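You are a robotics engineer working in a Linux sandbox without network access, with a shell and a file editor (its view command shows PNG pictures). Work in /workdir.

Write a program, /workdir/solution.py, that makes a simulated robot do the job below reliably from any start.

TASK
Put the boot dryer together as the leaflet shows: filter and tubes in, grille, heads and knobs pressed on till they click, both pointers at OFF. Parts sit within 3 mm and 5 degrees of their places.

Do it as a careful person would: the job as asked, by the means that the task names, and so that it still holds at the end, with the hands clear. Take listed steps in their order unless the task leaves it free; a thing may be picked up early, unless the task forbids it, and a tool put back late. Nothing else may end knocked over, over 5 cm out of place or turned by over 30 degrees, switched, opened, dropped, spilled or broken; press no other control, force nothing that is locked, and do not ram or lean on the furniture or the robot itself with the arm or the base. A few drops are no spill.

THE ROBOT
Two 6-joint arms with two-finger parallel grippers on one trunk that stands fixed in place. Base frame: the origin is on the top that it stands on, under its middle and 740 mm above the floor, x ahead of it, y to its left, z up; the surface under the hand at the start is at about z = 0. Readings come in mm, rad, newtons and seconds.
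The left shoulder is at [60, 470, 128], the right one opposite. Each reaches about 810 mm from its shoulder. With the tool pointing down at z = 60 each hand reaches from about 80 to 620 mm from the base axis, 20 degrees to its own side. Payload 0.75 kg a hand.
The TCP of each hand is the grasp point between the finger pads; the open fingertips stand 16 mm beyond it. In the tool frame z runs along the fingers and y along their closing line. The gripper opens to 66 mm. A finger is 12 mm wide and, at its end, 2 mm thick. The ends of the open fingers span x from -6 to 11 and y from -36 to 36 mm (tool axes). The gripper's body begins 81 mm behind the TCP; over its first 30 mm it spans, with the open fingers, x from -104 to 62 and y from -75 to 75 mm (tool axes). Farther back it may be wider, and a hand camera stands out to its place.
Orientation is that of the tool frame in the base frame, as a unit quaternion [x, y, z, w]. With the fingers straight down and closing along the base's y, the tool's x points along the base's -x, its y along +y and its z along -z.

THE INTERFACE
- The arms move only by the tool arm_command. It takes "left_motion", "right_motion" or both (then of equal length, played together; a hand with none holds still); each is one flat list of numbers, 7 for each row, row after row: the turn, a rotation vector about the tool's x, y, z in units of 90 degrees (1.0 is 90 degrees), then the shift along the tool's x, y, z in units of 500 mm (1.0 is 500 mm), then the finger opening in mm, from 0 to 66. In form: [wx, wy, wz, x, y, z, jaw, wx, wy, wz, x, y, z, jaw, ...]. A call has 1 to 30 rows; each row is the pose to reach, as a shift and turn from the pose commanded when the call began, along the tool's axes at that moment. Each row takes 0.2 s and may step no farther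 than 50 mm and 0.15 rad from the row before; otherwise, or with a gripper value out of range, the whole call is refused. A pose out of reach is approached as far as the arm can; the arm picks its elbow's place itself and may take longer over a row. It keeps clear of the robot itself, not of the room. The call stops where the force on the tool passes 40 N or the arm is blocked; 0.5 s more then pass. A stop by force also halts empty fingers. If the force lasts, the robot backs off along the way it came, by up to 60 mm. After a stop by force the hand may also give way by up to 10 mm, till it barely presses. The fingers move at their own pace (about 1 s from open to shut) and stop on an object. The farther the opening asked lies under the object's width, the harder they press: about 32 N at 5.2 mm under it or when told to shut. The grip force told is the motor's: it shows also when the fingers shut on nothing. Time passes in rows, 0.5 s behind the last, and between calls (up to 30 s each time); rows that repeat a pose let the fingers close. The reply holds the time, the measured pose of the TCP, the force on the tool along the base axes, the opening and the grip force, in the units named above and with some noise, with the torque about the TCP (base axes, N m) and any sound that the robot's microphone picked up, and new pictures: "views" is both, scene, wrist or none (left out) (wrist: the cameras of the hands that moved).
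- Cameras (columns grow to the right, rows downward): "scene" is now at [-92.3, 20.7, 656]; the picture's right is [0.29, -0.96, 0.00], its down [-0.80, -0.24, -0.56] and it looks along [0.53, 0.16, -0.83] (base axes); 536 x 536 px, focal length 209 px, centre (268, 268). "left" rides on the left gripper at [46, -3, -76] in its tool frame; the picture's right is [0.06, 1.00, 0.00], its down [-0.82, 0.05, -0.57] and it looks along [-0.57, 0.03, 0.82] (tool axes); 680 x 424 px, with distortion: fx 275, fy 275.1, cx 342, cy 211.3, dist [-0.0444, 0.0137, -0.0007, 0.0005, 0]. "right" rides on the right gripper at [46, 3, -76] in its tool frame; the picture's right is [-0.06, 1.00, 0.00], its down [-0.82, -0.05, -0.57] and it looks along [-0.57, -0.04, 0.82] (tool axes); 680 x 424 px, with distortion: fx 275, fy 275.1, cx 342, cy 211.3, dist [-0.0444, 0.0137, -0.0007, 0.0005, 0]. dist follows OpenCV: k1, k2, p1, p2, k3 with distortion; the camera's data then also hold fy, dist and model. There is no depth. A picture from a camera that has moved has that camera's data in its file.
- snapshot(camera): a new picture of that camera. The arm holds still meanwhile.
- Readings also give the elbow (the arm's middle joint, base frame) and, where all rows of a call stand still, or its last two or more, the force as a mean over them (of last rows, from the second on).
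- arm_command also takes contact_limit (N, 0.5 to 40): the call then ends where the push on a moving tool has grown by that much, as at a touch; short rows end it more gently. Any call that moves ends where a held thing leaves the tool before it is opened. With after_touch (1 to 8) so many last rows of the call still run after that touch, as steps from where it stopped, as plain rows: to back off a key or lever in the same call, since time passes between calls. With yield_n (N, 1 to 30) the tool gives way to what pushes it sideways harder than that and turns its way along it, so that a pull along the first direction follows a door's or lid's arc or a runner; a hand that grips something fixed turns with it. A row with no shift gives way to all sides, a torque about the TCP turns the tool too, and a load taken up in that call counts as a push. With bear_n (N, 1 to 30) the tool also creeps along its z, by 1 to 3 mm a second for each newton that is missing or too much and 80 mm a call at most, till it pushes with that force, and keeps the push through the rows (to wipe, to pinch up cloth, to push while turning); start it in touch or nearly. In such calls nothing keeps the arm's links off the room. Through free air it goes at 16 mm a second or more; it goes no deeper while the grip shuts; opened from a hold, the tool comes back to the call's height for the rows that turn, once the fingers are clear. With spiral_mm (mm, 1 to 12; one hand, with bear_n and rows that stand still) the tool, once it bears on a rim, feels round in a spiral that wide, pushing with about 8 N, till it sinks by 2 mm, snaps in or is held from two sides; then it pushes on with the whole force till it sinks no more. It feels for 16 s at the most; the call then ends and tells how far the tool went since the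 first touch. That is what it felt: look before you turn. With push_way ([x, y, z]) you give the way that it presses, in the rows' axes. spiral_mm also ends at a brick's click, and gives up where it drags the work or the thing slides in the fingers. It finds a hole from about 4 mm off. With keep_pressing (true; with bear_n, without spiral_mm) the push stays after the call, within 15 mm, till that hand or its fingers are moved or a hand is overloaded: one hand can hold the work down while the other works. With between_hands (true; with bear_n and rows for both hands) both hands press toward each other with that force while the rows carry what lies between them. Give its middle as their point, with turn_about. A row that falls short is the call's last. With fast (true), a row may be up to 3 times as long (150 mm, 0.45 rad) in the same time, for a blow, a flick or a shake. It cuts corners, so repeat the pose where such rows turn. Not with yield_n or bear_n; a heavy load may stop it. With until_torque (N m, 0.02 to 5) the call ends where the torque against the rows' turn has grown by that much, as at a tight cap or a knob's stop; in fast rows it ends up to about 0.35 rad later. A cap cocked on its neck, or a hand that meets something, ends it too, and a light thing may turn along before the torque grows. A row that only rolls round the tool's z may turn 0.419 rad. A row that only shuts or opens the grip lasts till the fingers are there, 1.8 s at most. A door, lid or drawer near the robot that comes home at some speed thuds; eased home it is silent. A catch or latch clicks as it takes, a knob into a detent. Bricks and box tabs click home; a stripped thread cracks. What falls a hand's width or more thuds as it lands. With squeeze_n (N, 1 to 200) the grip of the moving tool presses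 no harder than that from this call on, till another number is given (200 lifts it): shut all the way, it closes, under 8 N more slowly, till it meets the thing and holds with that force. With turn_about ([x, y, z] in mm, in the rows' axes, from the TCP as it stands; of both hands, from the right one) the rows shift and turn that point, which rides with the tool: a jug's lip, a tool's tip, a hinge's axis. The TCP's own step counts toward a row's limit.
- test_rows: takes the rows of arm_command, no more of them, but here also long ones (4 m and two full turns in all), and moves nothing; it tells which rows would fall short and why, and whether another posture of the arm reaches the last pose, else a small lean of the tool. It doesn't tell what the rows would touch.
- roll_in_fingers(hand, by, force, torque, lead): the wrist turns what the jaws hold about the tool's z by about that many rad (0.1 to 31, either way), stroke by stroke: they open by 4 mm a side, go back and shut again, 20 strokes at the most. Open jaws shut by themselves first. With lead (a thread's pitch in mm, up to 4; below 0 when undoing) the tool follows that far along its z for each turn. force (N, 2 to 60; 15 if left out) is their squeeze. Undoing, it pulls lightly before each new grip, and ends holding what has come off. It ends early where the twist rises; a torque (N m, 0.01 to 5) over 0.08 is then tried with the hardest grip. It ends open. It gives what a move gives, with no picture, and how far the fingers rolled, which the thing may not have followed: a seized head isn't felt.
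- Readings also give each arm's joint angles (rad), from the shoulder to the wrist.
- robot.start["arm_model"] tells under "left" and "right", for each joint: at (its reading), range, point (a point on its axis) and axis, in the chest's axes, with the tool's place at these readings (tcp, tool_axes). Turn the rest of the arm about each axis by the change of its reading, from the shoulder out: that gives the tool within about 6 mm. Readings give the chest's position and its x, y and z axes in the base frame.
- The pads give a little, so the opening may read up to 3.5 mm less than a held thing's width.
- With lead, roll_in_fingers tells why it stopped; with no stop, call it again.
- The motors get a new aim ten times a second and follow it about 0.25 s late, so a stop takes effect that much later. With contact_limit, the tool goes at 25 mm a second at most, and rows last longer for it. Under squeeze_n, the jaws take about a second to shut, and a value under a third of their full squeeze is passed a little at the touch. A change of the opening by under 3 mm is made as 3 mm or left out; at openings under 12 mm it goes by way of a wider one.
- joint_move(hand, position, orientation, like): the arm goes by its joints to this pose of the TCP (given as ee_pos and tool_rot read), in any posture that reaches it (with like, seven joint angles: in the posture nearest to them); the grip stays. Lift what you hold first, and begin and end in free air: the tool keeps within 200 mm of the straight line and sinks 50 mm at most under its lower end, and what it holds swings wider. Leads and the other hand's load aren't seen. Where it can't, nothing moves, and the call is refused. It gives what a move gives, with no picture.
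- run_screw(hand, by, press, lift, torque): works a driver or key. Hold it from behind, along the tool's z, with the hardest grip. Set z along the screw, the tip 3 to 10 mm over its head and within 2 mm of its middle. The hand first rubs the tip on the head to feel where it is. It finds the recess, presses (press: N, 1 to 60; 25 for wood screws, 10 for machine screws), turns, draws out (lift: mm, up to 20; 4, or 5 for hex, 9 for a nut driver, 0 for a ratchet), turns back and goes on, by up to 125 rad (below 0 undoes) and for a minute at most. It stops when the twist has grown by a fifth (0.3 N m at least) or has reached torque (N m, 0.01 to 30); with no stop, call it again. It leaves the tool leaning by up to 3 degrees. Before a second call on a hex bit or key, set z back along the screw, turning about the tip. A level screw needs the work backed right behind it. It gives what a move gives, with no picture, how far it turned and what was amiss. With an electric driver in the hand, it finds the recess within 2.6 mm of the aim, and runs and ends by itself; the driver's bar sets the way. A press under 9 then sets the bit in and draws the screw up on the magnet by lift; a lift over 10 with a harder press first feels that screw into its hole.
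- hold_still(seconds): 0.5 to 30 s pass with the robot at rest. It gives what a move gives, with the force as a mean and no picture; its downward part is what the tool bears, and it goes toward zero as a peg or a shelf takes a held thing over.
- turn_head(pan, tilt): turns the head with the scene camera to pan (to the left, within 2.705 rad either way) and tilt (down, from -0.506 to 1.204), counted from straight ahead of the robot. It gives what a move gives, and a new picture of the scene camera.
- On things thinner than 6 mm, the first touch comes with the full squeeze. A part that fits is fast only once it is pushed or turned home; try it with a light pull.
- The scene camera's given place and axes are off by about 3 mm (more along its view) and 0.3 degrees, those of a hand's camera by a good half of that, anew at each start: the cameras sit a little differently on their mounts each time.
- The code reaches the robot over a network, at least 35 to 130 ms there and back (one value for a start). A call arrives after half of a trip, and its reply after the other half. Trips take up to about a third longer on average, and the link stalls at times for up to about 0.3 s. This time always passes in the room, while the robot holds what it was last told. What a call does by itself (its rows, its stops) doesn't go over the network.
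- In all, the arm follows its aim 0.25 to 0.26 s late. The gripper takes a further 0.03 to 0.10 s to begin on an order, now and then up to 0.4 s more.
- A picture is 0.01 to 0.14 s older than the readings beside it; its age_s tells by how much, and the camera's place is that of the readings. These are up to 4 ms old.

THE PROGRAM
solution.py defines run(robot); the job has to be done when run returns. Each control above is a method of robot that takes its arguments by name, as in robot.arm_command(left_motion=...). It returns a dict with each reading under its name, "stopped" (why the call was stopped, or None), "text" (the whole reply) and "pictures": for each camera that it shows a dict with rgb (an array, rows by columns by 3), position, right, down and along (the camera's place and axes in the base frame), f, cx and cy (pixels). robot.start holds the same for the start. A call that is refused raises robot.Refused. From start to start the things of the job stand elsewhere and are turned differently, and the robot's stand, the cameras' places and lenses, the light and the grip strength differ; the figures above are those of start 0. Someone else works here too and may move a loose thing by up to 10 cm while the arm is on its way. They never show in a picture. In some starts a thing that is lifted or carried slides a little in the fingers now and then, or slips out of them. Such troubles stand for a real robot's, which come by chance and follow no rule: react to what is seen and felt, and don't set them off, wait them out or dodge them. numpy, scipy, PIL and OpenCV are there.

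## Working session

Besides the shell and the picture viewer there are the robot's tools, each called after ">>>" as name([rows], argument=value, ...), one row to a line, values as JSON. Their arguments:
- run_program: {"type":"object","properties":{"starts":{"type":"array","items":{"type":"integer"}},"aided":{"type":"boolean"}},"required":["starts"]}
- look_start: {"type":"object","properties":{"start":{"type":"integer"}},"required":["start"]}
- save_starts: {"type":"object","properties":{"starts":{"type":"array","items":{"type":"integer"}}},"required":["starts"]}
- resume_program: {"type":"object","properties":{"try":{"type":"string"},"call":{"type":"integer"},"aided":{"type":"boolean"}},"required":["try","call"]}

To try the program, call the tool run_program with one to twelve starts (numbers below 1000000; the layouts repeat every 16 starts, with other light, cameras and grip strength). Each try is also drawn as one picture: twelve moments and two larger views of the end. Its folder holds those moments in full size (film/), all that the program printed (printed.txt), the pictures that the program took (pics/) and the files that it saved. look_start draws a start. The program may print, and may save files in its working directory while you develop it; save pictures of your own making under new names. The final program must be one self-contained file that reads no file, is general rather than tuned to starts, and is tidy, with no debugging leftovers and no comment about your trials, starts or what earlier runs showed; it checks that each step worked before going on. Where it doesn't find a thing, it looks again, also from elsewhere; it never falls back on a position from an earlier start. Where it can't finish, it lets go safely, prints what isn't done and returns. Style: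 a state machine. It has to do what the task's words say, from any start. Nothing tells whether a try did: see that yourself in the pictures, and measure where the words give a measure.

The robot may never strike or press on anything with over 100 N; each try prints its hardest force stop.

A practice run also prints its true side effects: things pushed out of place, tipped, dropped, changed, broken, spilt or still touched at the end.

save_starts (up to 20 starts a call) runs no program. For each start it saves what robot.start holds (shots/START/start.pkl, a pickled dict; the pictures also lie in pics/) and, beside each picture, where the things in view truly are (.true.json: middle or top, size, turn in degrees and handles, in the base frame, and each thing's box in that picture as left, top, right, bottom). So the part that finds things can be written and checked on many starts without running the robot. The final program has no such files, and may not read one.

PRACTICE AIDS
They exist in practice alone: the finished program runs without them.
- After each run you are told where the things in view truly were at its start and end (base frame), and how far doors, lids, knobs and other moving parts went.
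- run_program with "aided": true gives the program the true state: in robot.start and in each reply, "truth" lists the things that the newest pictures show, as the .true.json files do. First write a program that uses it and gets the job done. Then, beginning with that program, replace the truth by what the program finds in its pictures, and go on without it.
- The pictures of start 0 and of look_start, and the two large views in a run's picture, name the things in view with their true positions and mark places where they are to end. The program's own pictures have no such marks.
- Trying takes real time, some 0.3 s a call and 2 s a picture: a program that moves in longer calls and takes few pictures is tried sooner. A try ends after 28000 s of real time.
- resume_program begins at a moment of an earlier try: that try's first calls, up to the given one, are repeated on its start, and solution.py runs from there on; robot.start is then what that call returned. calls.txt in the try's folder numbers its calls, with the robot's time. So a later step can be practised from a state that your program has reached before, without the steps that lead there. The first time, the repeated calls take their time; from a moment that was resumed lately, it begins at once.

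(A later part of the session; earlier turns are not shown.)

```bash
cd /workdir && cat src/c_vision.py src/e_arm.py
```

```text
# ---------------------------------------------------------------- pictures

FINGER_OUTLINE = np.array([[10.5, -0.3, 17.5], [10.5, 3, 17.5], [22.5, 28, -39], [25, 28, -46], [25, 90, -46],
                           [-24, 90, -62], [-22, 0.8, -60], [-2, -0.3, 12]])


class View:
    """A picture with its lens. Its pose is the camera's: x to the right, y down, z along the view."""

    def __init__(self, picture):
        self.rgb = cv2.GaussianBlur(np.asarray(picture["rgb"], np.float32), (0, 0), 0.6)
        self.size = np.array(self.rgb.shape[1::-1])
        self.focal = np.array([picture["f"], picture.get("fy", picture["f"])])
        self.centre = np.array([picture["cx"], picture["cy"]])
        self.lens = np.array(picture.get("dist", np.zeros(5)))
        axes = Rotation.from_matrix(np.array([picture["right"], picture["down"], picture["along"]]).T)
        self.pose = make_pose(axes.as_matrix(), picture["position"])
        self.covered = np.zeros(self.rgb.shape[:2], np.uint8)
        self.blockers = []

    def pixels(self, points):
        """Projects points that are given in the camera's frame."""
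        flat = np.clip(points[..., :2] / np.maximum(points[..., 2:], 1.0), -4, 4)
        x, y = flat[..., 0], flat[..., 1]
        k1, k2, p1, p2 = self.lens[:4]
        square = np.minimum(x * x + y * y, 2.5)
        radial = 1 + k1 * square + k2 * square ** 2
        bent = np.stack([x * radial + 2 * p1 * x * y + p2 * (square + 2 * x * x),
                         y * radial + 2 * p2 * x * y + p1 * (square + 2 * y * y)], -1)
        return bent * self.focal + self.centre

    def project(self, points):
        return self.pixels(apply(inverse(self.pose), points))

    def cover_fingers(self, mount, gap):
        for side in (-1, 1):
            outline = (FINGER_OUTLINE + (0, gap / 2, 0)) * (1, side, 1)
            dense = np.vstack([np.linspace(a, b, 8) for a, b in zip(outline, np.roll(outline, -1, 0))])
            cv2.fillPoly(self.covered, [np.round(self.pixels(apply(inverse(mount), dense))).astype(np.int32)], 1)
        self.covered = cv2.dilate(self.covered, np.ones((9, 9), np.uint8))

    def lookup(self, image, pixels):
        index = np.clip(np.round(pixels).astype(int), 0, self.size - 1)
        return image[index[..., 1], index[..., 0]]

    def sample(self, image, pixels):
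        grid = pixels.reshape(len(pixels), -1, 2).astype(np.float32)
        values = cv2.remap(image, grid[..., 0], grid[..., 1], cv2.INTER_LINEAR, borderMode=cv2.BORDER_REPLICATE)
        return values.reshape(pixels.shape[:-1] + image.shape[2:])

    def shows(self, pixels):
        inside = ((pixels > 3) & (pixels < self.size - 4)).all(-1)
        return inside & (self.lookup(self.covered, pixels) == 0)


def hidden_by(solids, points, eye, growth):
    """Which points lie behind one of the upright cylinders (x, y, radius, bottom, top), seen from the eye."""
    ray = eye - points
    rise = np.where(np.abs(ray[:, 2]) < 1e-6, 1e-6, ray[:, 2])
    run = np.maximum((ray[:, :2] ** 2).sum(1), 1e-9)
    hidden = np.zeros(len(points), bool)
    for x, y, radius, bottom, top in solids:
        ends = np.sort([(bottom - growth - points[:, 2]) / rise, (top + growth - points[:, 2]) / rise], 0)
        offset = points[:, :2] - (x, y)
        first, last = np.maximum(ends[0], 0), np.minimum(ends[1], 1)
        share = np.clip(-(offset * ray[:, :2]).sum(1) / run, first, np.maximum(first, last))
        hidden |= (first < last) & (np.linalg.norm(offset + share[:, None] * ray[:, :2], axis=1) < radius + growth)
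    return hidden


def in_sight(view, thing, points):
    """Which of the points, given in the base frame, no other known thing hides."""
    clear = np.ones(len(points), bool)
    for other in view.blockers:
        if other is not thing:
            local = inverse(other.pose)
            own, eye = apply(local, points), apply(local, view.pose[:3, 3])
            clear &= ~hidden_by(other.kind.solids, own, eye, 1.0)
            if other.kind is HOUSING:
                with np.errstate(divide="ignore", invalid="ignore"):
                    ends = np.sort([(HOUSING.LOW - own) / (eye - own), (HOUSING.HIGH - own) / (eye - own)], 0)
                clear &= np.maximum(ends[0].max(1), 0.02) > np.minimum(ends[1].min(1), 1)
    return clear


class Outline:
    """The visible edges of a thing at a trial pose, as they fall into a picture."""

    def __init__(self, view, thing, pose):
        local = inverse(view.pose) @ pose
        eye = inverse(local)[:3, 3]
        edges = thing.kind.edges(eye)
        edges = edges[~hidden_by(thing.kind.solids, edges[:, :3], eye, -0.05)]
        pixels = view.pixels(apply(local, edges[:, :3]))
        edges = edges[view.shows(pixels) & in_sight(view, thing, apply(pose, edges[:, :3]))]
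        points = edges[:, :3]
        self.pixels = view.pixels(apply(local, points))

        def flow(directions):
            return (view.pixels(apply(local, points + 0.01 * directions)) - self.pixels) / 0.01

        self.along = unit(flow(edges[:, 3:6]))
        self.normal = self.along[:, ::-1] * (-1, 1)
        self.polarity = np.sign((flow(edges[:, 6:]) * self.normal).sum(1))
        self.flow = np.stack([flow(axis) for axis in np.eye(3)]
                             + [flow(np.cross(axis, points) / 100) * 100 for axis in np.eye(3)], -1)

    def strength(self, steps):
        """How strong an edge of the expected sort each colour step across the outline is."""
        polarity = self.polarity.reshape((-1,) + (1,) * (steps.ndim - 2))
        return np.where(polarity == 0, np.sqrt((steps ** 2).mean(-1)), np.maximum(polarity * steps.mean(-1), 0))

    def profiles(self, view, reach):
        """The edge strength on a short line across each sample, in half pixels."""
        offsets = np.arange(-reach - 1, reach + 1.1, 0.5)
        line = self.pixels[:, None] + self.normal[:, None] * offsets[:, None]
        colours = sum(view.sample(view.rgb, line + aside * self.along[:, None]) for aside in (-1, 0, 1)) / 3
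        strength = self.strength(colours[:, 2:] - colours[:, :-2])
        return offsets[1:-1], strength * view.shows(line[:, 1:-1])


@dataclass
class Fit:
    twist: np.ndarray
    covariance: np.ndarray
    matched: float
    count: int
    score: float


def rough_poses(view, thing, covariance):
    """A few twists within the uncertainty that lay the thing's outline on edges of the picture."""
    outline = Outline(view, thing, thing.pose)
    if len(outline.pixels) < 12:
        return []
    root = np.linalg.cholesky(covariance)
    doubt = np.sqrt(((outline.flow @ root) ** 2).sum((1, 2)).mean())
    starts = [np.zeros(6)]
    if doubt < 2:
        return starts
    smooth = cv2.GaussianBlur(view.rgb, (0, 0), min(2.2, 0.7 + doubt / 8))
    slopes = [cv2.Sobel(smooth, -1, *order) / 8 * (view.covered == 0)[..., None] for order in ((1, 0), (0, 1))]
    random = np.random.default_rng(0)

    def rate(draws):
        pixels = outline.pixels[:, None] + np.einsum("nij,kj->nki", outline.flow, draws @ root.T)
        steps = sum(view.lookup(slopes[i], pixels) * outline.normal[:, i, None, None] for i in (0, 1))
        strength = outline.strength(steps)
        return (strength / (strength + 2.5)).mean(0) - 0.002 * (draws ** 2).sum(1)

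    draws = random.normal(size=(int(min(5000, 400 + 12 * doubt ** 2)), 6)) * 1.4
    rating = rate(draws)
    for _ in range(3):
        best = draws[rating.argmax()]
        for scale in (4, 2):
            near = best + random.normal(size=(120, 6)) * min(0.7, scale / doubt)
            near[0] = best
            best = near[rate(near).argmax()]
        starts.append(root @ best)
        apart = np.abs(outline.flow[::6] @ root @ (draws - best).T).max(1).mean(0)
        rating[apart < 4] = -1
    return starts


def refine_pose(view, thing, covariance, twist):
    prior = inverse(covariance)
    for width in (2.5, 1.2, 0.7):
        outline = Outline(view, thing, thing.pose @ from_twist(twist))
        count = len(outline.pixels)
        if count < 12:
            return None
        offsets, strength = outline.profiles(view, math.ceil(2.5 * width))
        before, middle, after = strength[:, :-2], strength[:, 1:-1], strength[:, 2:]
        peaks = np.where((middle >= before) & (middle > after) & (middle > 1.5), middle / (middle + 5), 0)
        places = offsets[1:-1] + 0.25 * (before - after) / np.minimum(before - 2 * middle + after, -1e-6)
        jacobian = np.einsum("ni,nij->nj", outline.normal, outline.flow)
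        step, rows = np.zeros(6), np.arange(count)
        for _ in range(5):
            misses = np.where(peaks > 0, places, 99) - (jacobian @ step)[:, None]
            support = peaks / (1 + (misses / width) ** 2) ** 2
            chosen = support.argmax(1)
            weight, miss = support[rows, chosen], misses[rows, chosen]
            information = jacobian.T @ (jacobian * weight[:, None])
            step += np.linalg.solve(information + prior, jacobian.T @ (weight * miss) - prior @ (twist + step))
        twist = to_twist(from_twist(twist) @ from_twist(step))
    matched = float(((np.abs(miss) < 0.8) & (peaks[rows, chosen] > 0.3)).mean())
    score = (weight.sum() - 0.5 * twist @ prior @ twist) / (count + 20)
    return Fit(twist, inverse(information + prior), matched, count, score)


def fit_thing(view, thing, covariance):
    """The twist that takes the thing's pose to where the picture shows it, or None if it is out of view."""
    fits = [refine_pose(view, thing, covariance, start) for start in rough_poses(view, thing, covariance)]
    return max((fit for fit in fits if fit), key=lambda fit: fit.score, default=None)


def pointer_angle(view, thing):
    """The way that the stripe on a knob points, in the knob's frame, or None if it doesn't show."""
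    angles = np.arange(360) * DEG
    radii = np.linspace(6, 13, 8)
    points = np.stack([np.outer(np.cos(angles), radii), np.outer(np.sin(angles), radii),
                       np.full((360, len(radii)), thing.kind.height)], -1)
    green = view.sample(view.rgb, view.project(apply(thing.pose, points)))[..., 1]
    stripe = (green - np.median(green)) * (1 if thing.kind.colour == "red" else -1)
    total = np.convolve(np.tile(stripe.mean(1), 3), np.ones(11) / 11, "same")[360:720]
    peak = int(total.argmax())
    if total[peak] < 20:
        return None
    window = (peak + np.arange(-25, 26)) % 360
    weight = np.maximum(stripe[window] - total[peak] / 3, 0) * radii
    return peak * DEG + (weight.sum(1) @ np.arange(-25, 26)) / weight.sum() * DEG


# ---------------------------------------------------------------- where the hands truly are

class Calibration:
    """A Kalman filter over the errors of both arms and the poses of the dryer and of the part being watched.

    An arm's errors are its joint offsets, its sag, a shift of its base, its camera's mount, and a rest that
    fades as the hand travels.
    """
    REST = np.array([0.6] * 3 + [0.25 * DEG] * 3)
    ARM = np.r_[0.012, 0.012, 0.02, 0.05, 0.05, 0.05, 0.005, 0.012, 0.012, 0.012, 3, 3, 3, 1.2, 1.2, 1.5,
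                0.004, 0.004, 0.004, REST]
    SLOTS = {"left": slice(0, 25), "right": slice(25, 50), "dryer": slice(50, 56), "part": slice(56, 62)}

    def __init__(self):
        self.state = np.zeros(62)
        self.covariance = spread(*self.ARM, *self.ARM, *np.ones(12))
        self.watched = {}

    def true_pose(self, arm, q, errors=None):
        errors = self.state[self.SLOTS[arm.side]] if errors is None else errors
        tool = arm.kinematics.forward(q + self.joint_errors(arm, q, errors))
        return moved(tool, errors[10:13]) @ from_twist(errors[13:19] + errors[19:])

    @staticmethod
    def joint_errors(arm, q, errors):
        return errors[:6] + np.r_[0, errors[6:10] * arm.kinematics.gravity(q), 0]

    def readings_for(self, arm, pose):
        errors = self.state[self.SLOTS[arm.side]]
        true = q = arm.kinematics.solve(moved(pose @ inverse(from_twist(errors[13:19] + errors[19:])), -errors[10:13]))
        for _ in range(2):
            q = true - self.joint_errors(arm, q, errors)
        return q

    def travelled(self, arm, distance):
        rest = np.arange(62)[self.SLOTS[arm.side]][19:]
        kept = math.exp(-distance / 300)
        self.state[rest] *= kept
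        self.covariance[rest] *= kept
        self.covariance[:, rest] *= kept
        self.covariance[rest, rest] += (1 - kept ** 2) * self.REST ** 2

    def watch(self, slot, thing, covariance):
        """Starts afresh on a thing whose pose is known that well."""
        span = self.SLOTS[slot]
        self.watched[slot] = thing
        self.covariance[span] = 0
        self.covariance[:, span] = 0
        self.covariance[span, span] = covariance

    def loosen(self, slot, covariance):
        self.covariance[self.SLOTS[slot], self.SLOTS[slot]] += covariance

    def expectation(self, arm, slot):
        """How the errors show as a twist of the watched thing, seen from the hand, and how large that may be."""
        span, pose = self.SLOTS[arm.side], self.watched[slot].pose
        errors = self.state[span]
        back = inverse(pose) @ self.true_pose(arm, arm.q)
        jacobian = np.zeros((6, 62))
        jacobian[:, self.SLOTS[slot]] = np.eye(6)
        jacobian[:, span] = np.array([to_twist(back @ inverse(self.true_pose(arm, arm.q, errors + nudge)) @ pose)
                                      for nudge in np.eye(25) * 1e-4]).T / 1e-4
        return jacobian, jacobian @ self.covariance @ jacobian.T

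    def update(self, jacobian, expected, fit):
        gain = self.covariance @ jacobian.T @ inverse(expected)
        self.state += gain @ fit.twist
        self.covariance -= gain @ (expected - fit.covariance) @ gain.T
        self.covariance = (self.covariance + self.covariance.T) / 2
        for slot, thing in self.watched.items():
            thing.pose = thing.pose @ from_twist(self.state[self.SLOTS[slot]])
            self.state[self.SLOTS[slot]] = 0


# ---------------------------------------------------------------- moving an arm

OPEN = 66.0


class Arm:
    LAG = np.array([0, 0.012, -0.002, 0, 0.004, 0])
    PLAY = np.array([0.012, 0.035, 0.035, 0.04, 0.03, 0.035])

    def __init__(self, robot, side, calibration):
        self.robot, self.side, self.calibration = robot, side, calibration
        start = robot.start
        self.kinematics = Kinematics(start["arm_model"][side], np.round(start["chest position"]))
        self.q = None
        self.read(start)
        self.command = self.reading.copy()
        self.jaw = self.gap
        self.rest = self.kinematics.solve(shift(300, self.kinematics.shoulder[1] * 1.1, 350) @ spin(1, math.pi))
        self.view = View(start["pictures"][side])
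        self.mount = inverse(self.reading) @ self.view.pose

    def read(self, reply):
        side, before = self.side, self.q
        self.reading = make_pose(Rotation.from_quat(reply[side + "_tool_rot"]).as_matrix(), reply[side + "_ee_pos"])
        self.q = self.kinematics.solve(self.reading)
        self.gap = reply[side + "_finger_gap"]
        self.force = np.array(reply[side + "_contact_force"])
        if before is not None:
            self.calibration.travelled(self, 1 + np.abs(self.q - before) @ (300, 300, 300, 100, 100, 50))

    @property
    def pose(self):
        return self.calibration.true_pose(self, self.q)

    def play(self, poses, **options):
        """Commands the poses, one for each row, in the readings' own frame."""
        for first in range(0, len(poses), 30):
            batch, rows = poses[first:first + 30], []
            for pose in batch:
                twist = to_twist(inverse(self.command) @ pose)
                rows += [*(twist[3:] / (math.pi / 2)), *(twist[:3] / 500), self.jaw]
            reply = self.robot.arm_command(**{self.side + "_motion": [float(value) for value in rows]}, **options)
            self.read(reply)
            self.command = batch[-1]
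            if reply["stopped"]:
                self.command = self.reading.copy()
                break
        return reply

    def glide(self, goal, step=20.0, rest=1, **options):
        """Takes the command along a straight line."""
        twist = to_twist(inverse(self.command) @ goal)
        count = max(1, math.ceil(max(np.linalg.norm(twist[:3]) / step, np.linalg.norm(twist[3:]) / 0.1)))
        poses = [self.command @ from_twist(twist * (row + 1) / count) for row in range(count)]
        return self.play(poses + [goal] * rest, **options)

    def travel(self, route):
        """Runs through joint readings on straight lines in joint space, easing in and out at each."""
        poses, start = [], self.kinematics.solve(self.command)
        for goal in route:
            goal, count = goal - self.LAG, 1
            while True:
                share = np.linspace(0, 1, count + 1)
                share -= 0.6 * np.sin(2 * math.pi * share) / (2 * math.pi)
                leg = self.kinematics.forward(start + share[:, None] * (goal - start))
                steps = inverse(leg[:-1]) @ leg[1:]
                if (np.linalg.norm(steps[:, :3, 3], axis=1).max() < 40 and np.abs(goal - start).max() / count < 0.12
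                        and Rotation.from_matrix(steps[:, :3, :3]).magnitude().max() < 0.14):
                    break
                count += 1
            poses += [*leg[1:], leg[-1]]
            start = goal
        return self.play(poses)

    def aim(self, pose):
        """The command that takes the hand to a true pose, if the joints keep trailing as they do now."""
        trail = self.kinematics.solve(self.command) - self.q
        return self.kinematics.forward(self.calibration.readings_for(self, pose) + trail)

    def move(self, pose, step=20.0, **options):
        return self.glide(self.aim(pose), step, **options)

    def settle(self, pose, across=0.8, height=2.0, turn=0.7 * DEG, tries=5):
        """Moves to a true pose and corrects till the hand is there."""
        for _ in range(tries):
            miss = pose[:3, 3] - self.pose[:3, 3]
            if (np.hypot(*miss[:2]) < across and abs(miss[2]) < height
                    and np.linalg.norm(to_twist(inverse(pose) @ self.pose)[3:]) < turn):
                return True
            self.move(pose)
        return False

    def set_jaw(self, opening, **options):
        self.jaw = opening
        return self.play([self.command], **options)

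    def look(self):
        self.view = view = View(self.robot.snapshot(camera=self.side)["pictures"][self.side])
        self.reading = view.pose @ inverse(self.mount)
        self.q = self.kinematics.solve(self.reading)
        view.pose = self.pose @ self.mount
        view.cover_fingers(self.mount, self.gap)
        return view
```

```bash
cd /workdir && cat src/f_plan.py dev/e4.py dev/debug.py dev/load.py
```

```text
# ---------------------------------------------------------------- planning

PAD = 8.0
POST = (np.array([0.0, 0.0, 0.0]), np.array([-160.0, 0.0, 640.0]), 28.0)


def hand_balls(gap):
    """Balls (x, y, z, radius) that cover the hand. The camera guides the fingertips, so they need less room."""
    finger = [(x, gap / 2 + y, z, radius) for y, z, radius, xs in (
        (1, 15, -3, (-5, 10)), (4, 2, -1, (-5, 9)), (8, -14, 5, (-7, 9)), (14, -32, 13, (-8, 10)),
        (22, -55, 21, (-4, 4))) for x in xs]
    body = [(x, y, -96, 15) for x in (-50, -18, 15, 47) for y in (-60, -30, 0, 30, 60)]
    body += [(-89, y, -96, 15) for y in (-30, 0, 30)] + [(46, 0, -84, 14)]
    wrist = [(0, 0, -135, 48), (-60, 0, -135, 40), (0, 0, -190, 50)]
    return np.array(finger + [(x, -y, z, radius) for x, y, z, radius in finger] + body + wrist, float)


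def part_balls(kind, pose):
    angles = np.arange(8) * math.pi / 4
    heights = np.linspace(3, kind.height - 3, 2 + int(kind.height // 35))
    points = [((kind.radius - 3) * math.cos(a), (kind.radius - 3) * math.sin(a), z) for a in angles for z in heights]
    return np.c_[apply(pose, points), np.full(len(points), 4.0)]


def box_distance(excess):
    return np.linalg.norm(np.maximum(excess, 0), axis=-1) + np.minimum(excess.max(-1), 0)


def cylinder_distance(points, x, y, radius, bottom, top):
    return box_distance(np.stack([np.hypot(points[..., 0] - x, points[..., 1] - y) - radius,
                                  np.abs(points[..., 2] - (bottom + top) / 2) - (top - bottom) / 2], -1))


def rod_distance(points, start, end, radius):
    axis = end - start
    share = np.clip(((points - start) * axis).sum(-1) / (axis ** 2).sum(-1), 0, 1)
    return np.linalg.norm(points - start - share[..., None] * axis, axis=-1) - radius


def thing_distance(points, thing):
    own = apply(inverse(thing.pose), points)
    if thing.kind is LEAFLET:
        return LEAFLET.distance(own)
    if thing.kind is HOUSING:
        box = box_distance(np.abs(own - (HOUSING.LOW + HOUSING.HIGH) / 2) - (HOUSING.HIGH - HOUSING.LOW) / 2)
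        return np.min([box] + [cylinder_distance(own, *solid) for solid in HOUSING.solids + HOUSING.SHAFTS], 0)
    return cylinder_distance(own, 0, 0, thing.kind.radius, 0, thing.kind.height)


def grip_pose(kind, tilt, tips):
    """The tool's pose in a part's frame, leaning toward x, with the fingertips that far above the part's bottom."""
    overhang = (16 - PAD) * math.cos(tilt) + max(11 * math.sin(tilt), -6 * math.sin(tilt))
    return shift(z=tips + overhang) @ spin(1, math.pi - tilt) @ shift(z=-PAD)


def opening_for(kind):
    return min(OPEN, 2 * kind.radius + 12)


@dataclass
class Grasp:
    """An arm and its tool's pose in the frame of the part to be picked up."""
    arm: object
    tool: np.ndarray
    cost: float


class Planner:
    """Finds grasps and routes that keep the arms clear of everything known. It works with true joint angles."""
    ROOM = 5.0
    STANDOFF = 70.0
    TILTS = np.array([10, 20, 0, 30, 37, 44, 50, 57, -12, -25]) * DEG
    BEARINGS = np.arange(30) * 12 * DEG

    def __init__(self, arms, things):
        self.arms, self.things = arms, things
        self.random = np.random.default_rng(0)

    def clearance(self, arm, q, gap, load=None, between=None, without=(), parked=False):
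        """The least room round the arm for each of a stack of joint vectors.

        The load is a set of balls in the tool's frame; the thing named by between may lie between the fingers.
        """
        elbow, wrist, tool = arm.kinematics.frames(q)
        shoulder, elbow, wrist = arm.kinematics.shoulder, elbow[:, None, :3, 3], wrist[:, None, :3, 3]
        balls = hand_balls(gap) if load is None else np.vstack([hand_balls(gap), load])
        hand = np.einsum("nij,kj->nki", tool[:, :3, :3], balls[:, :3]) + tool[:, None, :3, 3]
        shares = np.linspace(0.2, 1, 6)[:, None]
        points = np.concatenate([hand, shoulder + shares * (elbow - shoulder), wrist + shares * (elbow - wrist)], 1)
        radii = np.r_[balls[:, 3], np.full(12, 42.0)]

        room = np.minimum(points[..., 2], rod_distance(points, *POST))
        for thing in self.things:
            if thing not in without:
                distance = thing_distance(points, thing)
                if thing is between:
                    distance[:, :20] = np.inf
                room = np.minimum(room, distance)
        for other in self.arms:
            if other is not arm:
                joints = other.kinematics.frames(other.rest if parked else other.kinematics.solve(other.pose))
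                corners = [other.kinematics.shoulder] + [frame[:3, 3] for frame in joints]
                for start, end, radius in zip(corners, corners[1:], (55, 55, 110)):
                    room = np.minimum(room, rod_distance(points, start, end, radius))
        own = np.min([cylinder_distance(hand, *shoulder[:2], 112, -10, 14), rod_distance(hand, shoulder, elbow, 45),
                      cylinder_distance(hand, *shoulder[:2], 78, -10, 90)], 0)
        room[:, :len(balls)] = np.minimum(room[:, :len(balls)], own)
        return (room - radii).min(1)

    def rate(self, arm, tracks, gap, **options):
        """The cost of each track (a short run of tool poses); infinite where the arm can't follow it freely."""
        q = arm.kinematics.solve(tracks)
        margin = arm.kinematics.margin(q).min(1)
        good = (margin > 0) & (np.abs(np.diff(q, axis=1)).max((1, 2), initial=0) < 0.9)
        cost = np.full(len(tracks), np.inf)
        if good.any():
            q, margin = q[good], margin[good]
            room = self.clearance(arm, q.reshape(-1, 6), gap, parked=True, **options).reshape(len(q), -1).min(1)
            cost[good] = np.where(room > self.ROOM, 30 / np.clip(room, 1, 25) + 4 * np.maximum(0.3 - margin, 0)
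                                  + 0.5 * np.abs(q[..., 3]).max(1) + 0.1 * np.abs(q[..., 5]).max(1), np.inf)
        return cost

    def pick_costs(self, arm, part, tools):
        poses = part.pose @ tools
        tracks = np.stack([poses @ shift(z=-self.STANDOFF), poses @ shift(z=-30), poses, moved(poses, (0, 0, 45))], 1)
        cost = self.rate(arm, tracks, OPEN, between=part)
        return np.where(np.abs(poses[:, 2, 1]) < 0.12, cost, np.inf)

    def place_costs(self, arm, part, goal, tools):
        poses = goal @ tools
        tracks = np.stack([moved(poses, (0, 0, 65)), moved(poses, (0, 0, 30)), poses, poses @ shift(z=-50)], 1)
        cost = self.rate(arm, tracks, opening_for(part.kind), without=(part,))
        return np.where(np.abs(poses[:, 2, 1]) < 0.3, cost, np.inf)

    def grasp(self, part, goal, turned, arms=None):
        """The best grasp that takes the part to the goal; unless it must arrive turned so, it may arrive any way."""
        best, turns = None, spin(2, self.BEARINGS)
        for arm in arms or self.arms:
            for tilt in self.TILTS:
                for tips in part.kind.grips:
                    tools = turns @ grip_pose(part.kind, tilt, tips)
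                    cost = self.pick_costs(arm, part, tools) + 1.5 * abs(tilt - 15 * DEG) + 1.5 * (tilt < 0)
                    if cost.min() + 1.2 < (best.cost if best else np.inf):
                        placing = self.place_costs(arm, part, goal, tools)
                        cost += placing if turned else placing.min()
                        if cost.min() < (best.cost if best else np.inf):
                            best = Grasp(arm, tools[cost.argmin()], cost.min())
        return best

    def arrival(self, arm, part, goal, tool, turned):
        """The pose in which the held part is best set down at the goal, or None."""
        turns = spin(2, np.zeros(1) if turned else self.BEARINGS)
        cost = self.place_costs(arm, part, goal, turns @ tool)
        return goal @ turns[cost.argmin()] if cost.min() < np.inf else None

    def route(self, arm, goal, gap, load=None, without=()):
        """Joint readings that lead to the tool pose with room to spare, or None."""
        start, end = arm.kinematics.solve(arm.pose), arm.kinematics.solve(goal)
        ends = arm.kinematics.forward(np.array([start, end]))[:, :3, 3]
        snug = self.clearance(arm, np.array([start, end]), gap, load, without=without)

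        def cost(first, last):
            reach = np.abs(last - first) @ (550, 550, 400, 150, 200, 100)
            q = np.linspace(first, last, 3 + int(reach / 25))
            away = np.linalg.norm(arm.kinematics.forward(q)[:, None, :3, 3] - ends, axis=-1)
            needed = np.minimum((snug - 4 + 0.25 * np.maximum(away - 15, 0)).min(1), 28)
            return reach + 150 if (self.clearance(arm, q, gap, load, without=without) > needed).all() else np.inf

        if cost(start, end) < np.inf:
            return [arm.calibration.readings_for(arm, goal)]
        exits, entries = [(0.0, start)], [(0.0, end)]
        for attempt in range(8):
            for anchor, found, other in ((start, exits, end), (end, entries, start)):
                for via in self.detours(arm, anchor, other, attempt):
                    found.append((cost(anchor, via), via))
                found[:] = sorted((item for item in found if item[0] < np.inf), key=lambda item: item[0])
            pairs = sorted(((a + b + np.abs(p - r) @ (550, 550, 400, 150, 200, 100), i, j)
                            for i, (a, p) in enumerate(exits) for j, (b, r) in enumerate(entries)))
            tried = pairs[:40] + [pairs[k] for k in np.sort(self.random.choice(len(pairs), min(60, len(pairs)), False))]
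            for _, i, j in tried:
                if cost(exits[i][1], entries[j][1]) < np.inf:
                    vias = [exits[i][1]] * (i > 0) + [entries[j][1]] * (j > 0) + [end]
                    return [arm.calibration.readings_for(arm, arm.kinematics.forward(via)) for via in vias]
        return None

    def detours(self, arm, anchor, other, attempt):
        """Postures above the anchor, straight up at first and then scattered."""
        pose = arm.kinematics.forward(anchor)
        if attempt == 0:
            vias = arm.kinematics.solve(np.array([moved(pose, (0, 0, rise)) for rise in (40, 80, 130, 190, 260)]))
        else:
            vias = anchor + self.random.uniform(0, 0.6, (14, 1)) * (other - anchor)
            vias += self.random.normal((0, -0.3, 0, 0, 0, 0), (0.1, 0.2, 0.25, 0.1, 0.2, 0.1), (14, 6)) \
                * (0.7 + 0.2 * attempt)
        return vias[arm.kinematics.margin(vias) > 0]


import copy
KINDS = {k.name: k for k in (FILTER, GRILLE, HEAT_KNOB, TIMER_KNOB, GLOVE_TUBE, BOOT_TUBE, GLOVE_HEAD, BOOT_HEAD, HOUSING, LEAFLET)}
def tr(name, near):
    c = [o for o in _R.truth if o['name'] == name]
    if not c: return None
    o = min(c, key=lambda o: np.linalg.norm(np.array(o['centre']) - near)); return (o['centre'], o['yaw'], o['tilt'], o['foot_top_z'])
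class Ex:
    def __init__(s, robot):
        s.robot = robot; s.cal = Calibration(); s.arms = [Arm(robot, h, s.cal) for h in ('left', 'right')]
        s.things = [Thing(KINDS[o['name']], shift(*o['centre'][:2], o['foot_top_z'][0]) @ spin(2, o['yaw'] * DEG)) for o in robot.start['truth'] if o['name'] in KINDS]
        for t in s.things:
            if t.kind is LEAFLET: t.pose = t.pose @ shift(y=-96.5)
        s.dryer = s.things[0]; s.cal.watch('dryer', s.dryer, spread(1, 1, .1, .001, .001, .006)); s.plan = Planner(s.arms, s.things); s.held = None; s.done = []
    def see(s, arm, slot, view):
        view.blockers = s.things; view.pose = arm.pose @ arm.mount
        if s.held: s.held.pose = arm.pose @ s.inhand
        J, C = s.cal.expectation(arm, slot); f = fit_thing(view, s.cal.watched[slot], C)
        if f and f.matched > .45: s.cal.update(J, C, f); return True
    def see_held(s, arm, view, cov):
        view.blockers = []; view.pose = arm.pose @ arm.mount; s.held.pose = arm.pose @ s.inhand
        f = fit_thing(view, s.held, carried_over(cov, inverse(s.inhand) @ shift(z=PAD)))
        if f and f.matched > .4: s.inhand = s.inhand @ from_twist(f.twist); s.held.pose = arm.pose @ s.inhand
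        if s.held.kind.pointer:
            a = pointer_angle(view, s.held); s.inhand = s.inhand @ spin(2, a - math.pi / 2); s.held.pose = arm.pose @ s.inhand; print('  pointer', a / DEG - 90)
        pad = apply(inverse(s.inhand), (0, 0, PAD)); print('  inhand: pad in part', pad, 'axis in tool', s.inhand[:3, 2] * 57.3, 'gap', arm.gap)
    def go(s, arm, pose, gap=OPEN):
        load = part_balls(s.held.kind, s.inhand) if s.held else None
        r = s.plan.route(arm, pose, gap, load, without=(s.held,))
        assert r is not None, 'no route'
        arm.travel(r)
    def park(s, arm): s.go(arm, arm.kinematics.forward(arm.rest))
    def report(s, arm, pose, tag=''): print('  ', tag, 'miss', arm.pose[:3, 3] - pose[:3, 3], np.degrees(to_twist(arm.pose @ inverse(pose))[3:]), 'F', arm.force, 'gap', arm.gap)
    def viewpoint(s, arm, thing, poses, gap, penalty):
        poses = np.array(poses); load = part_balls(s.held.kind, s.inhand) if s.held else None
        cost = s.plan.rate(arm, poses[:, None], gap, load=load, without=(s.held,)) + penalty
        view = copy.copy(arm.view); view.covered = np.zeros_like(view.covered); view.cover_fingers(arm.mount, arm.gap); view.blockers = s.things
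        for i in np.flatnonzero(cost < np.inf):
            view.pose = poses[i] @ arm.mount
            if s.held: s.held.pose = poses[i] @ s.inhand
            cost[i] += 600 / (len(Outline(view, thing, thing.pose).pixels) + 10)
        return poses[cost.argmin()]
    def calibrate(s, arm):
        c = s.dryer.pose[:3, 3]; d = c - arm.kinematics.shoulder; b0 = math.atan2(d[1], d[0])
        for db, tilt in ((0, 15), (-35, 10), (35, 10)):
            P = [shift(c[0], c[1], z) @ spin(2, b0) @ shift(-back, side) @ spin(2, db * DEG) @ spin(1, math.pi - tilt * DEG) for z in (190, 240) for back in (50, 100, 150) for side in (-40, 0, 40)]
            s.go(arm, s.viewpoint(arm, s.dryer, P, OPEN, 0)); s.see(arm, 'dryer', arm.look())
    def pick(s, part, goal, turned):
        g = s.plan.grasp(part, goal, turned); assert g, 'no grasp'
        for it in range(2):
            arm = g.arm; print('grasp', part.kind.name, arm.side, '%.2f' % g.cost, 'tilt', 180 - lean(g.tool) / DEG, 'z', g.tool[2, 3])
            for o in s.arms:
                if o is not arm and np.abs(o.q - o.rest).max() > .2: s.park(o)
            s.cal.watch('part', part, spread(3, 3, .1, .002, .002, .001))
            s.go(arm, part.pose @ g.tool @ shift(z=-70)); v = arm.look(); s.see(arm, 'part', v)
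            if not part.kind.pointer or part.aimed: break
            v.pose = arm.pose @ arm.mount; a = pointer_angle(v, part); part.pose = part.pose @ spin(2, a - math.pi / 2); part.aimed = True
            print('  pointer', heading(part.pose) / DEG, tr(part.kind.name, part.pose[:3, 3]))
            g = s.plan.grasp(part, goal, turned)
        G = part.pose @ g.tool
        arm.move(G @ shift(z=-30)); s.report(arm, G @ shift(z=-30), 'pre')
        s.see(arm, 'part', arm.look()); G = part.pose @ g.tool
        arm.move(G @ shift(z=-5)); s.report(arm, G, 'down')
        for _ in range(2): arm.move(G); s.report(arm, G, 'settle')
        arm.set_jaw(0); s.report(arm, G, 'closed'); print('  ', tr(part.kind.name, part.pose[:3, 3]))
        s.held = part; T = inverse(arm.pose) @ part.pose
        T = from_twist([0, 0, 0, *np.cross(T[:3, 2], unit(T[:3, 2] * (1, 0, 1)))]) @ T; T[1, 3] = 0; s.inhand = T
        arm.move(moved(arm.pose, (0, 0, 45)))
        s.see_held(arm, arm.look(), spread(1.5, 1.2, 1.5, .02, .04, .02)); print('  ', s.held.pose[:3, 3], lean(s.held.pose) / DEG, tr(part.kind.name, part.pose[:3, 3]))
        return arm
    def align(s, arm, seat, slot, turned, lift):
        part = s.held; host = s.cal.watched[slot]
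        goal = s.plan.arrival(arm, part, host.pose @ seat, inverse(s.inhand), turned); assert goal is not None, 'no arrival'
        seat = inverse(host.pose) @ goal
        at = lambda h: host.pose @ seat @ shift(z=h) @ inverse(s.inhand)
        offs = [(x, y, z) for x in (-30, 0, 30) for y in (-50, 0, 50) for z in (20, 55)]
        H = at(lift); F = spin(2, heading(H @ spin(2, math.pi / 2)) + math.pi / 2)
        P = [moved(H, apply(F, o)) for o in offs]
        s.go(arm, s.viewpoint(arm, host, P, arm.gap, np.linalg.norm(offs, axis=1) / 40), arm.gap)
        v = arm.look(); s.see_held(arm, v, spread(1, .7, 1, .01, .03, .01)); s.see(arm, slot, v)
        arm.move(at(lift + 20)); s.report(arm, at(lift + 20), 'over')
        arm.move(at(lift + 10)); s.report(arm, at(lift + 10), 'over')
        v = arm.look(); s.see_held(arm, v, spread(.5, .3, .5, .005, .01, .005)); s.see(arm, slot, v)
        for h in (5, 3, 2): arm.move(at(lift + h)); s.report(arm, at(lift + h), 'near')
        s.state(arm, host.pose @ seat)
        return seat
    def state(s, arm, goal):
        P = inverse(goal) @ arm.pose @ s.inhand; print('   part rel goal', P[:3, 3], np.degrees(to_twist(P)[3:]), 'F', arm.force, 'gap', arm.gap, tr(s.held.kind.name, goal[:3, 3]))
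    def job(s, kind, seat, lift, host=None):
        slot = 'part' if host else 'dryer'; hostt = host or s.dryer; turned = kind.pointer
        parts = [t for t in s.things if t.kind is kind and t not in s.done]; goal = hostt.pose @ seat
        part = min(parts, key=lambda p: (lambda g: g.cost if g else 99)(s.plan.grasp(p, goal, False)))
        arm = s.pick(part, goal, turned)
        if host: s.cal.watch('part', host, spread(1.5, 1.5, 1.5, .02, .02, .001))
        seat = s.align(arm, seat, slot, turned, lift); goal = hostt.pose @ seat
        way = [float(v) for v in arm.command[:3, :3].T @ -UP]
        if kind is FILTER: arm.move(goal @ shift(z=5) @ inverse(s.inhand), step=3)
        else:
            arm.play([arm.command] * 3, bear_n=20, spiral_mm=4, push_way=way); s.state(arm, goal)
            print('   cmd-reading', arm.command[:3, 3] - arm.reading[:3, 3])
            arm.play([arm.command] * 2); s.state(arm, goal)
        s.state(arm, goal); v = arm.look(); s.see_held(arm, v, spread(3, .5, 3, .005, .04, .005)); s.state(arm, goal)
        arm.set_jaw(opening_for(kind)); s.state(arm, goal)
        part.pose = goal; s.held = None; s.done.append(part)
        arm.command = arm.kinematics.forward(arm.q - arm.LAG)
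        arm.move(arm.pose @ shift(z=-60)); arm.set_jaw(OPEN)
        s.cal.watch('part', part, spread(1.5, 1.5, 4, .03, .03, .001)); v = arm.look(); s.see(arm, 'dryer', v); s.see(arm, 'part', v)
        P = inverse(goal) @ part.pose; print('RESULT', kind.name, P[:3, 3], np.degrees(to_twist(P)[3:]), tr(kind.name, goal[:3, 3]), 'goal', goal[:3, 3])
        return part
def run(robot):
    x = Ex(robot); L, R = x.arms
    x.park(L); x.calibrate(R); x.park(R); x.calibrate(L)
    x.job(FILTER, shift(0, -38, 66), 12)
    x.job(GRILLE, shift(0, -38, 66), 22)
    x.job(HEAT_KNOB, shift(-68, -48, 67), 15)
    x.job(TIMER_KNOB, shift(68, -48, 67), 15)
    a = [x.job(GLOVE_TUBE, shift(s * 124, 3, 68), 20) for s in (1, -1)]
    b = [x.job(BOOT_TUBE, shift(s * 60, 43, 68), 20) for s in (1, -1)]
    for t in a: x.job(GLOVE_HEAD, shift(z=94.5), 15.5, t)
    for t in b: x.job(BOOT_HEAD, shift(z=149), 16, t)

# ================= development wrapper =================
import pickle as _pk, os as _os
np.set_printoptions(precision=2, suppress=True, linewidth=200)
class _Rec:
    def __init__(s, robot):
        s._r = robot; s.start = robot.start; s.Refused = robot.Refused; s.log = [('start', {}, s._strip(robot.start))]; s.n = 0; s.truth = robot.start.get('truth'); s.clock = 0
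    def _strip(s, r):
        r = dict(r)
        if 'pictures' in r: r['pictures'] = {c: {k: (v if k != 'rgb' else int(np.asarray(v)[::7, ::7].astype(int).sum())) for k, v in p.items()} for c, p in r['pictures'].items()}
        return r
    def __getattr__(s, name):
        def call(**kw):
            r = getattr(s._r, name)(**kw); s.n += 1; s.log.append((name, kw, s._strip(r)))
            s.truth = r.get('truth', s.truth); s.clock = r.get('clock', s.clock)
            if name != 'snapshot':
                extra = [l for l in r['text'].split('\n') if not l.startswith(('clock', 'left_', 'right_', 'chest', 'head pan', 'left joints allow', 'right joints allow'))]
                if extra or r['stopped']: print(f'   #{s.n} t={s.clock} {name}', {k: v for k, v in kw.items() if 'motion' not in k}, '|', ' / '.join(extra)[:600])
            return r
        return call
_R = None
def _draw(view, thing, twist):
    im = np.ascontiguousarray(cv2.resize(np.clip(view.rgb, 0, 255).astype(np.uint8)[..., ::-1], None, fx=2, fy=2, interpolation=cv2.INTER_CUBIC))
    for tw, col in ((np.zeros(6), (0, 0, 255)), (twist, (0, 255, 0))):
        if tw is None: continue
        for p in Outline(view, thing, thing.pose @ from_twist(tw)).pixels: cv2.circle(im, tuple(int(v) for v in np.round(p * 2 + .5)), 1, col, -1)
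    cs, _ = cv2.findContours(view.covered, cv2.RETR_LIST, cv2.CHAIN_APPROX_SIMPLE); cv2.drawContours(im, [c * 2 for c in cs], -1, (255, 0, 255), 1)
    return im
_fit_thing = fit_thing
def fit_thing(view, thing, covariance):
    f = _fit_thing(view, thing, covariance)
    if view.size[0] == 680:
        if f: print(f'   #{_R.n} fit {thing.kind.name}: m={f.matched:.2f} n={f.count} s={f.score:.2f} d={f.twist[:3]} {np.degrees(f.twist[3:])} sd={np.sqrt(np.diag(f.covariance))[:5]*[1,1,1,57,57]}')
        else: print(f'   #{_R.n} fit {thing.kind.name}: none')
        _os.makedirs('fit', exist_ok=True); cv2.imwrite(f'fit/{_R.n:04d}_{thing.kind.name.replace(" ", "")}.jpg', _draw(view, thing, f.twist if f else None))
        _R.fits.append((_R.n, thing.kind.name, thing.pose.copy(), covariance, view.pose.copy(), [(o.kind.name, o.pose.copy()) for o in view.blockers if o is not thing], f and dict(vars(f))))
    return f
_run = run
def run(robot):
    global _R
    _R = _Rec(robot); _R.fits = []
    try: _run(_R)
    finally: _pk.dump((_R.log, _R.fits), open('log.pkl', 'wb'))
import sys, pickle, glob, os, importlib.util, numpy as np, cv2
np.set_printoptions(precision=2, suppress=True, linewidth=200)
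def core():
    src = ''.join(open(f).read() for f in sorted(glob.glob('/workdir/src/*.py')))
    open('/tmp/core.py', 'w').write(src)
    spec = importlib.util.spec_from_file_location('core', '/tmp/core.py'); m = importlib.util.module_from_spec(spec); sys.modules['core'] = m; spec.loader.exec_module(m); return m
class Run:
    def __init__(s, name):
        s.dir = glob.glob(f'/workdir/runs/{name}*')[0] if not os.path.isdir(f'/workdir/runs/{name}') else f'/workdir/runs/{name}'
        s.log, s.fits = pickle.load(open(s.dir + '/log.pkl', 'rb')); s.files = {}
        left = {c: sorted(glob.glob(f'{s.dir}/pics/*_{c}.png'), key=lambda f: int(os.path.basename(f).split('_')[0])) for c in ('left', 'right', 'scene')}
        for n, (name, kw, r) in enumerate(s.log):
            for c in r.get('pictures', {}):
                if left[c]: s.files[n, c] = left[c].pop(0)
    def picture(s, n, c=None):
        P = s.log[n][2]['pictures']; c = c or list(P)[0]
        rgb = cv2.imread(s.files[n, c])[..., ::-1]
        assert int(rgb[::7, ::7].astype(int).sum()) == P[c]['rgb'], (n, c, s.files[n, c])
        return c, {**P[c], 'rgb': rgb}
    def reply(s, n):
        while 'clock' not in s.log[n][2]: n -= 1
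        return s.log[n][2]
    def view(s, m, n, pose=None):
        c, p = s.picture(n); v = m.View(p)
        if c != 'scene':
            st = s.log[0][2]; T = m.make_pose(m.Rotation.from_quat(st[c + '_tool_rot']).as_matrix(), st[c + '_ee_pos'])
            v.mount = m.inverse(T) @ m.View(s.picture(0, c)[1]).pose; v.gap = s.reply(n)[c + '_finger_gap']; v.cover_fingers(v.mount, v.gap)
        if pose is not None: v.pose = pose
        return v
```

>>> run_program(starts=[12], aided=true)

```text
start 12: the program ran to its end; ended at 587 s after 329 calls; force stops 0; side effects: none; picture: runs/007_start12/film.png
truly, at the start (base frame, mm): dryer base middle [403.0, 96.0, 44.0], turned -95.0 degrees; air filter middle [240.0, 314.0, 11.0], turned -125.0 degrees; boot tube middle [353.0, 488.0, 83.0], turned 89.0 degrees; boot tube middle [363.0, 372.0, 83.0], turned 179.0 degrees; glove tube middle [249.0, 434.0, 55.0], turned 59.0 degrees; glove tube middle [395.0, 303.0, 55.0], turned -60.0 degrees; filter grille middle [221.0, 23.0, 14.0], turned -174.0 degrees; heat knob middle [254.0, -57.0, 11.0], turned -79.0 degrees; timer knob middle [201.0, -166.0, 11.0], turned -8.0 degrees; boot head middle [159.0, 192.0, 25.0], turned -106.0 degrees; boot head middle [165.0, 367.0, 25.0], turned 157.0 degrees; glove head middle [291.0, -165.0, 23.0], turned -143.0 degrees; glove head middle [118.0, -1.0, 23.0], turned 138.0 degrees; leaflet middle [626.0, 99.0, 133.0], turned -91.0 degrees
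truly, at the end (base frame, mm): dryer base middle [403.0, 96.0, 44.0], turned -95.0 degrees; boot tube middle [443.0, 33.0, 149.0], turned 35.0 degrees; boot tube middle [453.0, 152.0, 149.0], turned 157.0 degrees; glove tube middle [418.0, 219.0, 121.0], turned -52.0 degrees; glove tube middle [398.0, -27.0, 121.0], turned 145.0 degrees; filter grille middle [367.0, 99.0, 80.0], turned -155.0 degrees; heat knob middle [363.0, 168.0, 77.0], turned -90.0 degrees; timer knob middle [352.0, 32.0, 78.0], turned -96.0 degrees; boot head middle [156.0, 195.0, 25.0], turned -106.0 degrees; boot head middle [149.0, 292.0, 25.0], turned 154.0 degrees; glove head middle [418.0, 220.0, 184.0], turned -131.0 degrees; glove head middle [397.0, -28.0, 185.0], turned 107.0 degrees; leaflet middle [626.0, 99.0, 133.0], turned -91.0 degrees
 0.15 0.69 0.55 1.26]
  inhand: pad in part [ 1.11 -0.1  25.54] axis in tool [-19.45  -0.17 -53.9 ] gap 0.0
   #316 fit boot tube: m=0.83 n=327 s=0.51 d=[-0.07  0.17  0.06] [-0.03  0.03  0.  ] sd=[0.41 0.37 0.21 0.14 0.15]
   over miss [ 2.78  1.22 -4.7 ] [-0.29  0.29  0.17] F [ 0.6 -0.1  0.4] gap 0.0
   over miss [ 2.4  -0.76 -0.13] [0.35 0.02 0.21] F [ 4.4 -4.3  3.2] gap 0.0
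   #319 fit boot head: m=0.41 n=51 s=0.13 d=[ 0.21 -0.03  0.08] [-0.01 -0.05  0.  ] sd=[0.25 0.15 0.43 0.28 0.53]
  inhand: pad in part [ 0.92 -0.07 25.46] axis in tool [-19.41  -0.15 -53.91] gap 0.0
   #319 fit boot tube: m=0.96 n=96 s=0.54 d=[0.24 0.1  0.02] [ 0.04 -0.03  0.04] sd=[0.44 0.25 0.37 0.12 0.17]
   near miss [ 0.33 -1.2  -4.01] [0.14 0.49 0.06] F [ 5.7 -5.   2.5] gap 0.0
   near miss [-0.68 -0.61 -0.11] [-0.05  0.31  0.17] F [ 5.5 -4.5  3.3] gap 0.0
   near miss [-0.57  0.52 -0.43] [-0.18 -0.41 -0.24] F [ 4.4 -4.2  2.2] gap 0.0
   part rel goal [-0.53  0.03 17.58] [ 0.18 -0.41 -0.24] F [ 4.4 -4.2  2.2] gap 0.0 ([156.0, 195.0, 25.0], -106.0, 0, [0.0, 50.0])
   #323 t=581.7 arm_command {'bear_n': 20, 'spiral_mm': 4, 'push_way': [0.4050692354604366, -0.0026851902647256763, 0.9142820703900628]} | the left tool went since the first touch: [0.1, -0.4, -0.1]
   part rel goal [-0.01  0.03  1.71] [ 0.63 -3.35 -0.99] F [ 3.3 -3.1 12.8] gap 0.0 ([156.0, 195.0, 25.0], -106.0, 0, [0.0, 50.0])
   cmd-reading [-2.91  0.79 46.44]
   part rel goal [-0.01  0.04  1.72] [ 0.64 -3.34 -1.1 ] F [ 3.9 -3.6 13.1] gap 0.0 ([156.0, 195.0, 25.0], -106.0, 0, [0.0, 50.0])
   part rel goal [-0.01  0.04  1.72] [ 0.64 -3.34 -1.1 ] F [ 3.9 -3.6 13.1] gap 0.0 ([156.0, 195.0, 25.0], -106.0, 0, [0.0, 50.0])
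   #325 fit boot head: m=0.41 n=54 s=0.10 d=[-3.81 -0.74  2.42] [-0.03 -0.02 -0.  ] sd=[0.45 0.16 0.93 0.37 1.19]
  inhand: pad in part [ 4.74  0.65 23.04] axis in tool [-19.39  -0.11 -53.92] gap 0.0
   part rel goal [-4.08 -0.48  3.75] [ 0.65 -3.32 -1.06] F [ 3.9 -3.6 13.1] gap 0.0 ([156.0, 195.0, 25.0], -106.0, 0, [0.0, 50.0])
   part rel goal [ -4.   -10.13   4.33] [ 0.49 -3.4  -2.48] F [-2.  -0.9  9.8] gap 65.6 ([156.0, 195.0, 25.0], -106.0, 0, [0.0, 50.0])
   #329 fit dryer base: m=0.78 n=143 s=0.51 d=[-0.07 -0.22 -0.05] [-0.04  0.01  0.01] sd=[0.28 0.37 0.43 0.17 0.13]
   #329 fit boot head: m=0.34 n=183 s=0.16 d=[-0.32  0.99 -1.52] [-0.95 -0.09  0.  ] sd=[0.41 0.25 0.3  0.32 0.34]
RESULT boot head [0. 0. 0.] [-0.  0. -0.] ([156.0, 195.0, 25.0], -106.0, 0, [0.0, 50.0]) goal [451.01 151.61 215.28]
```

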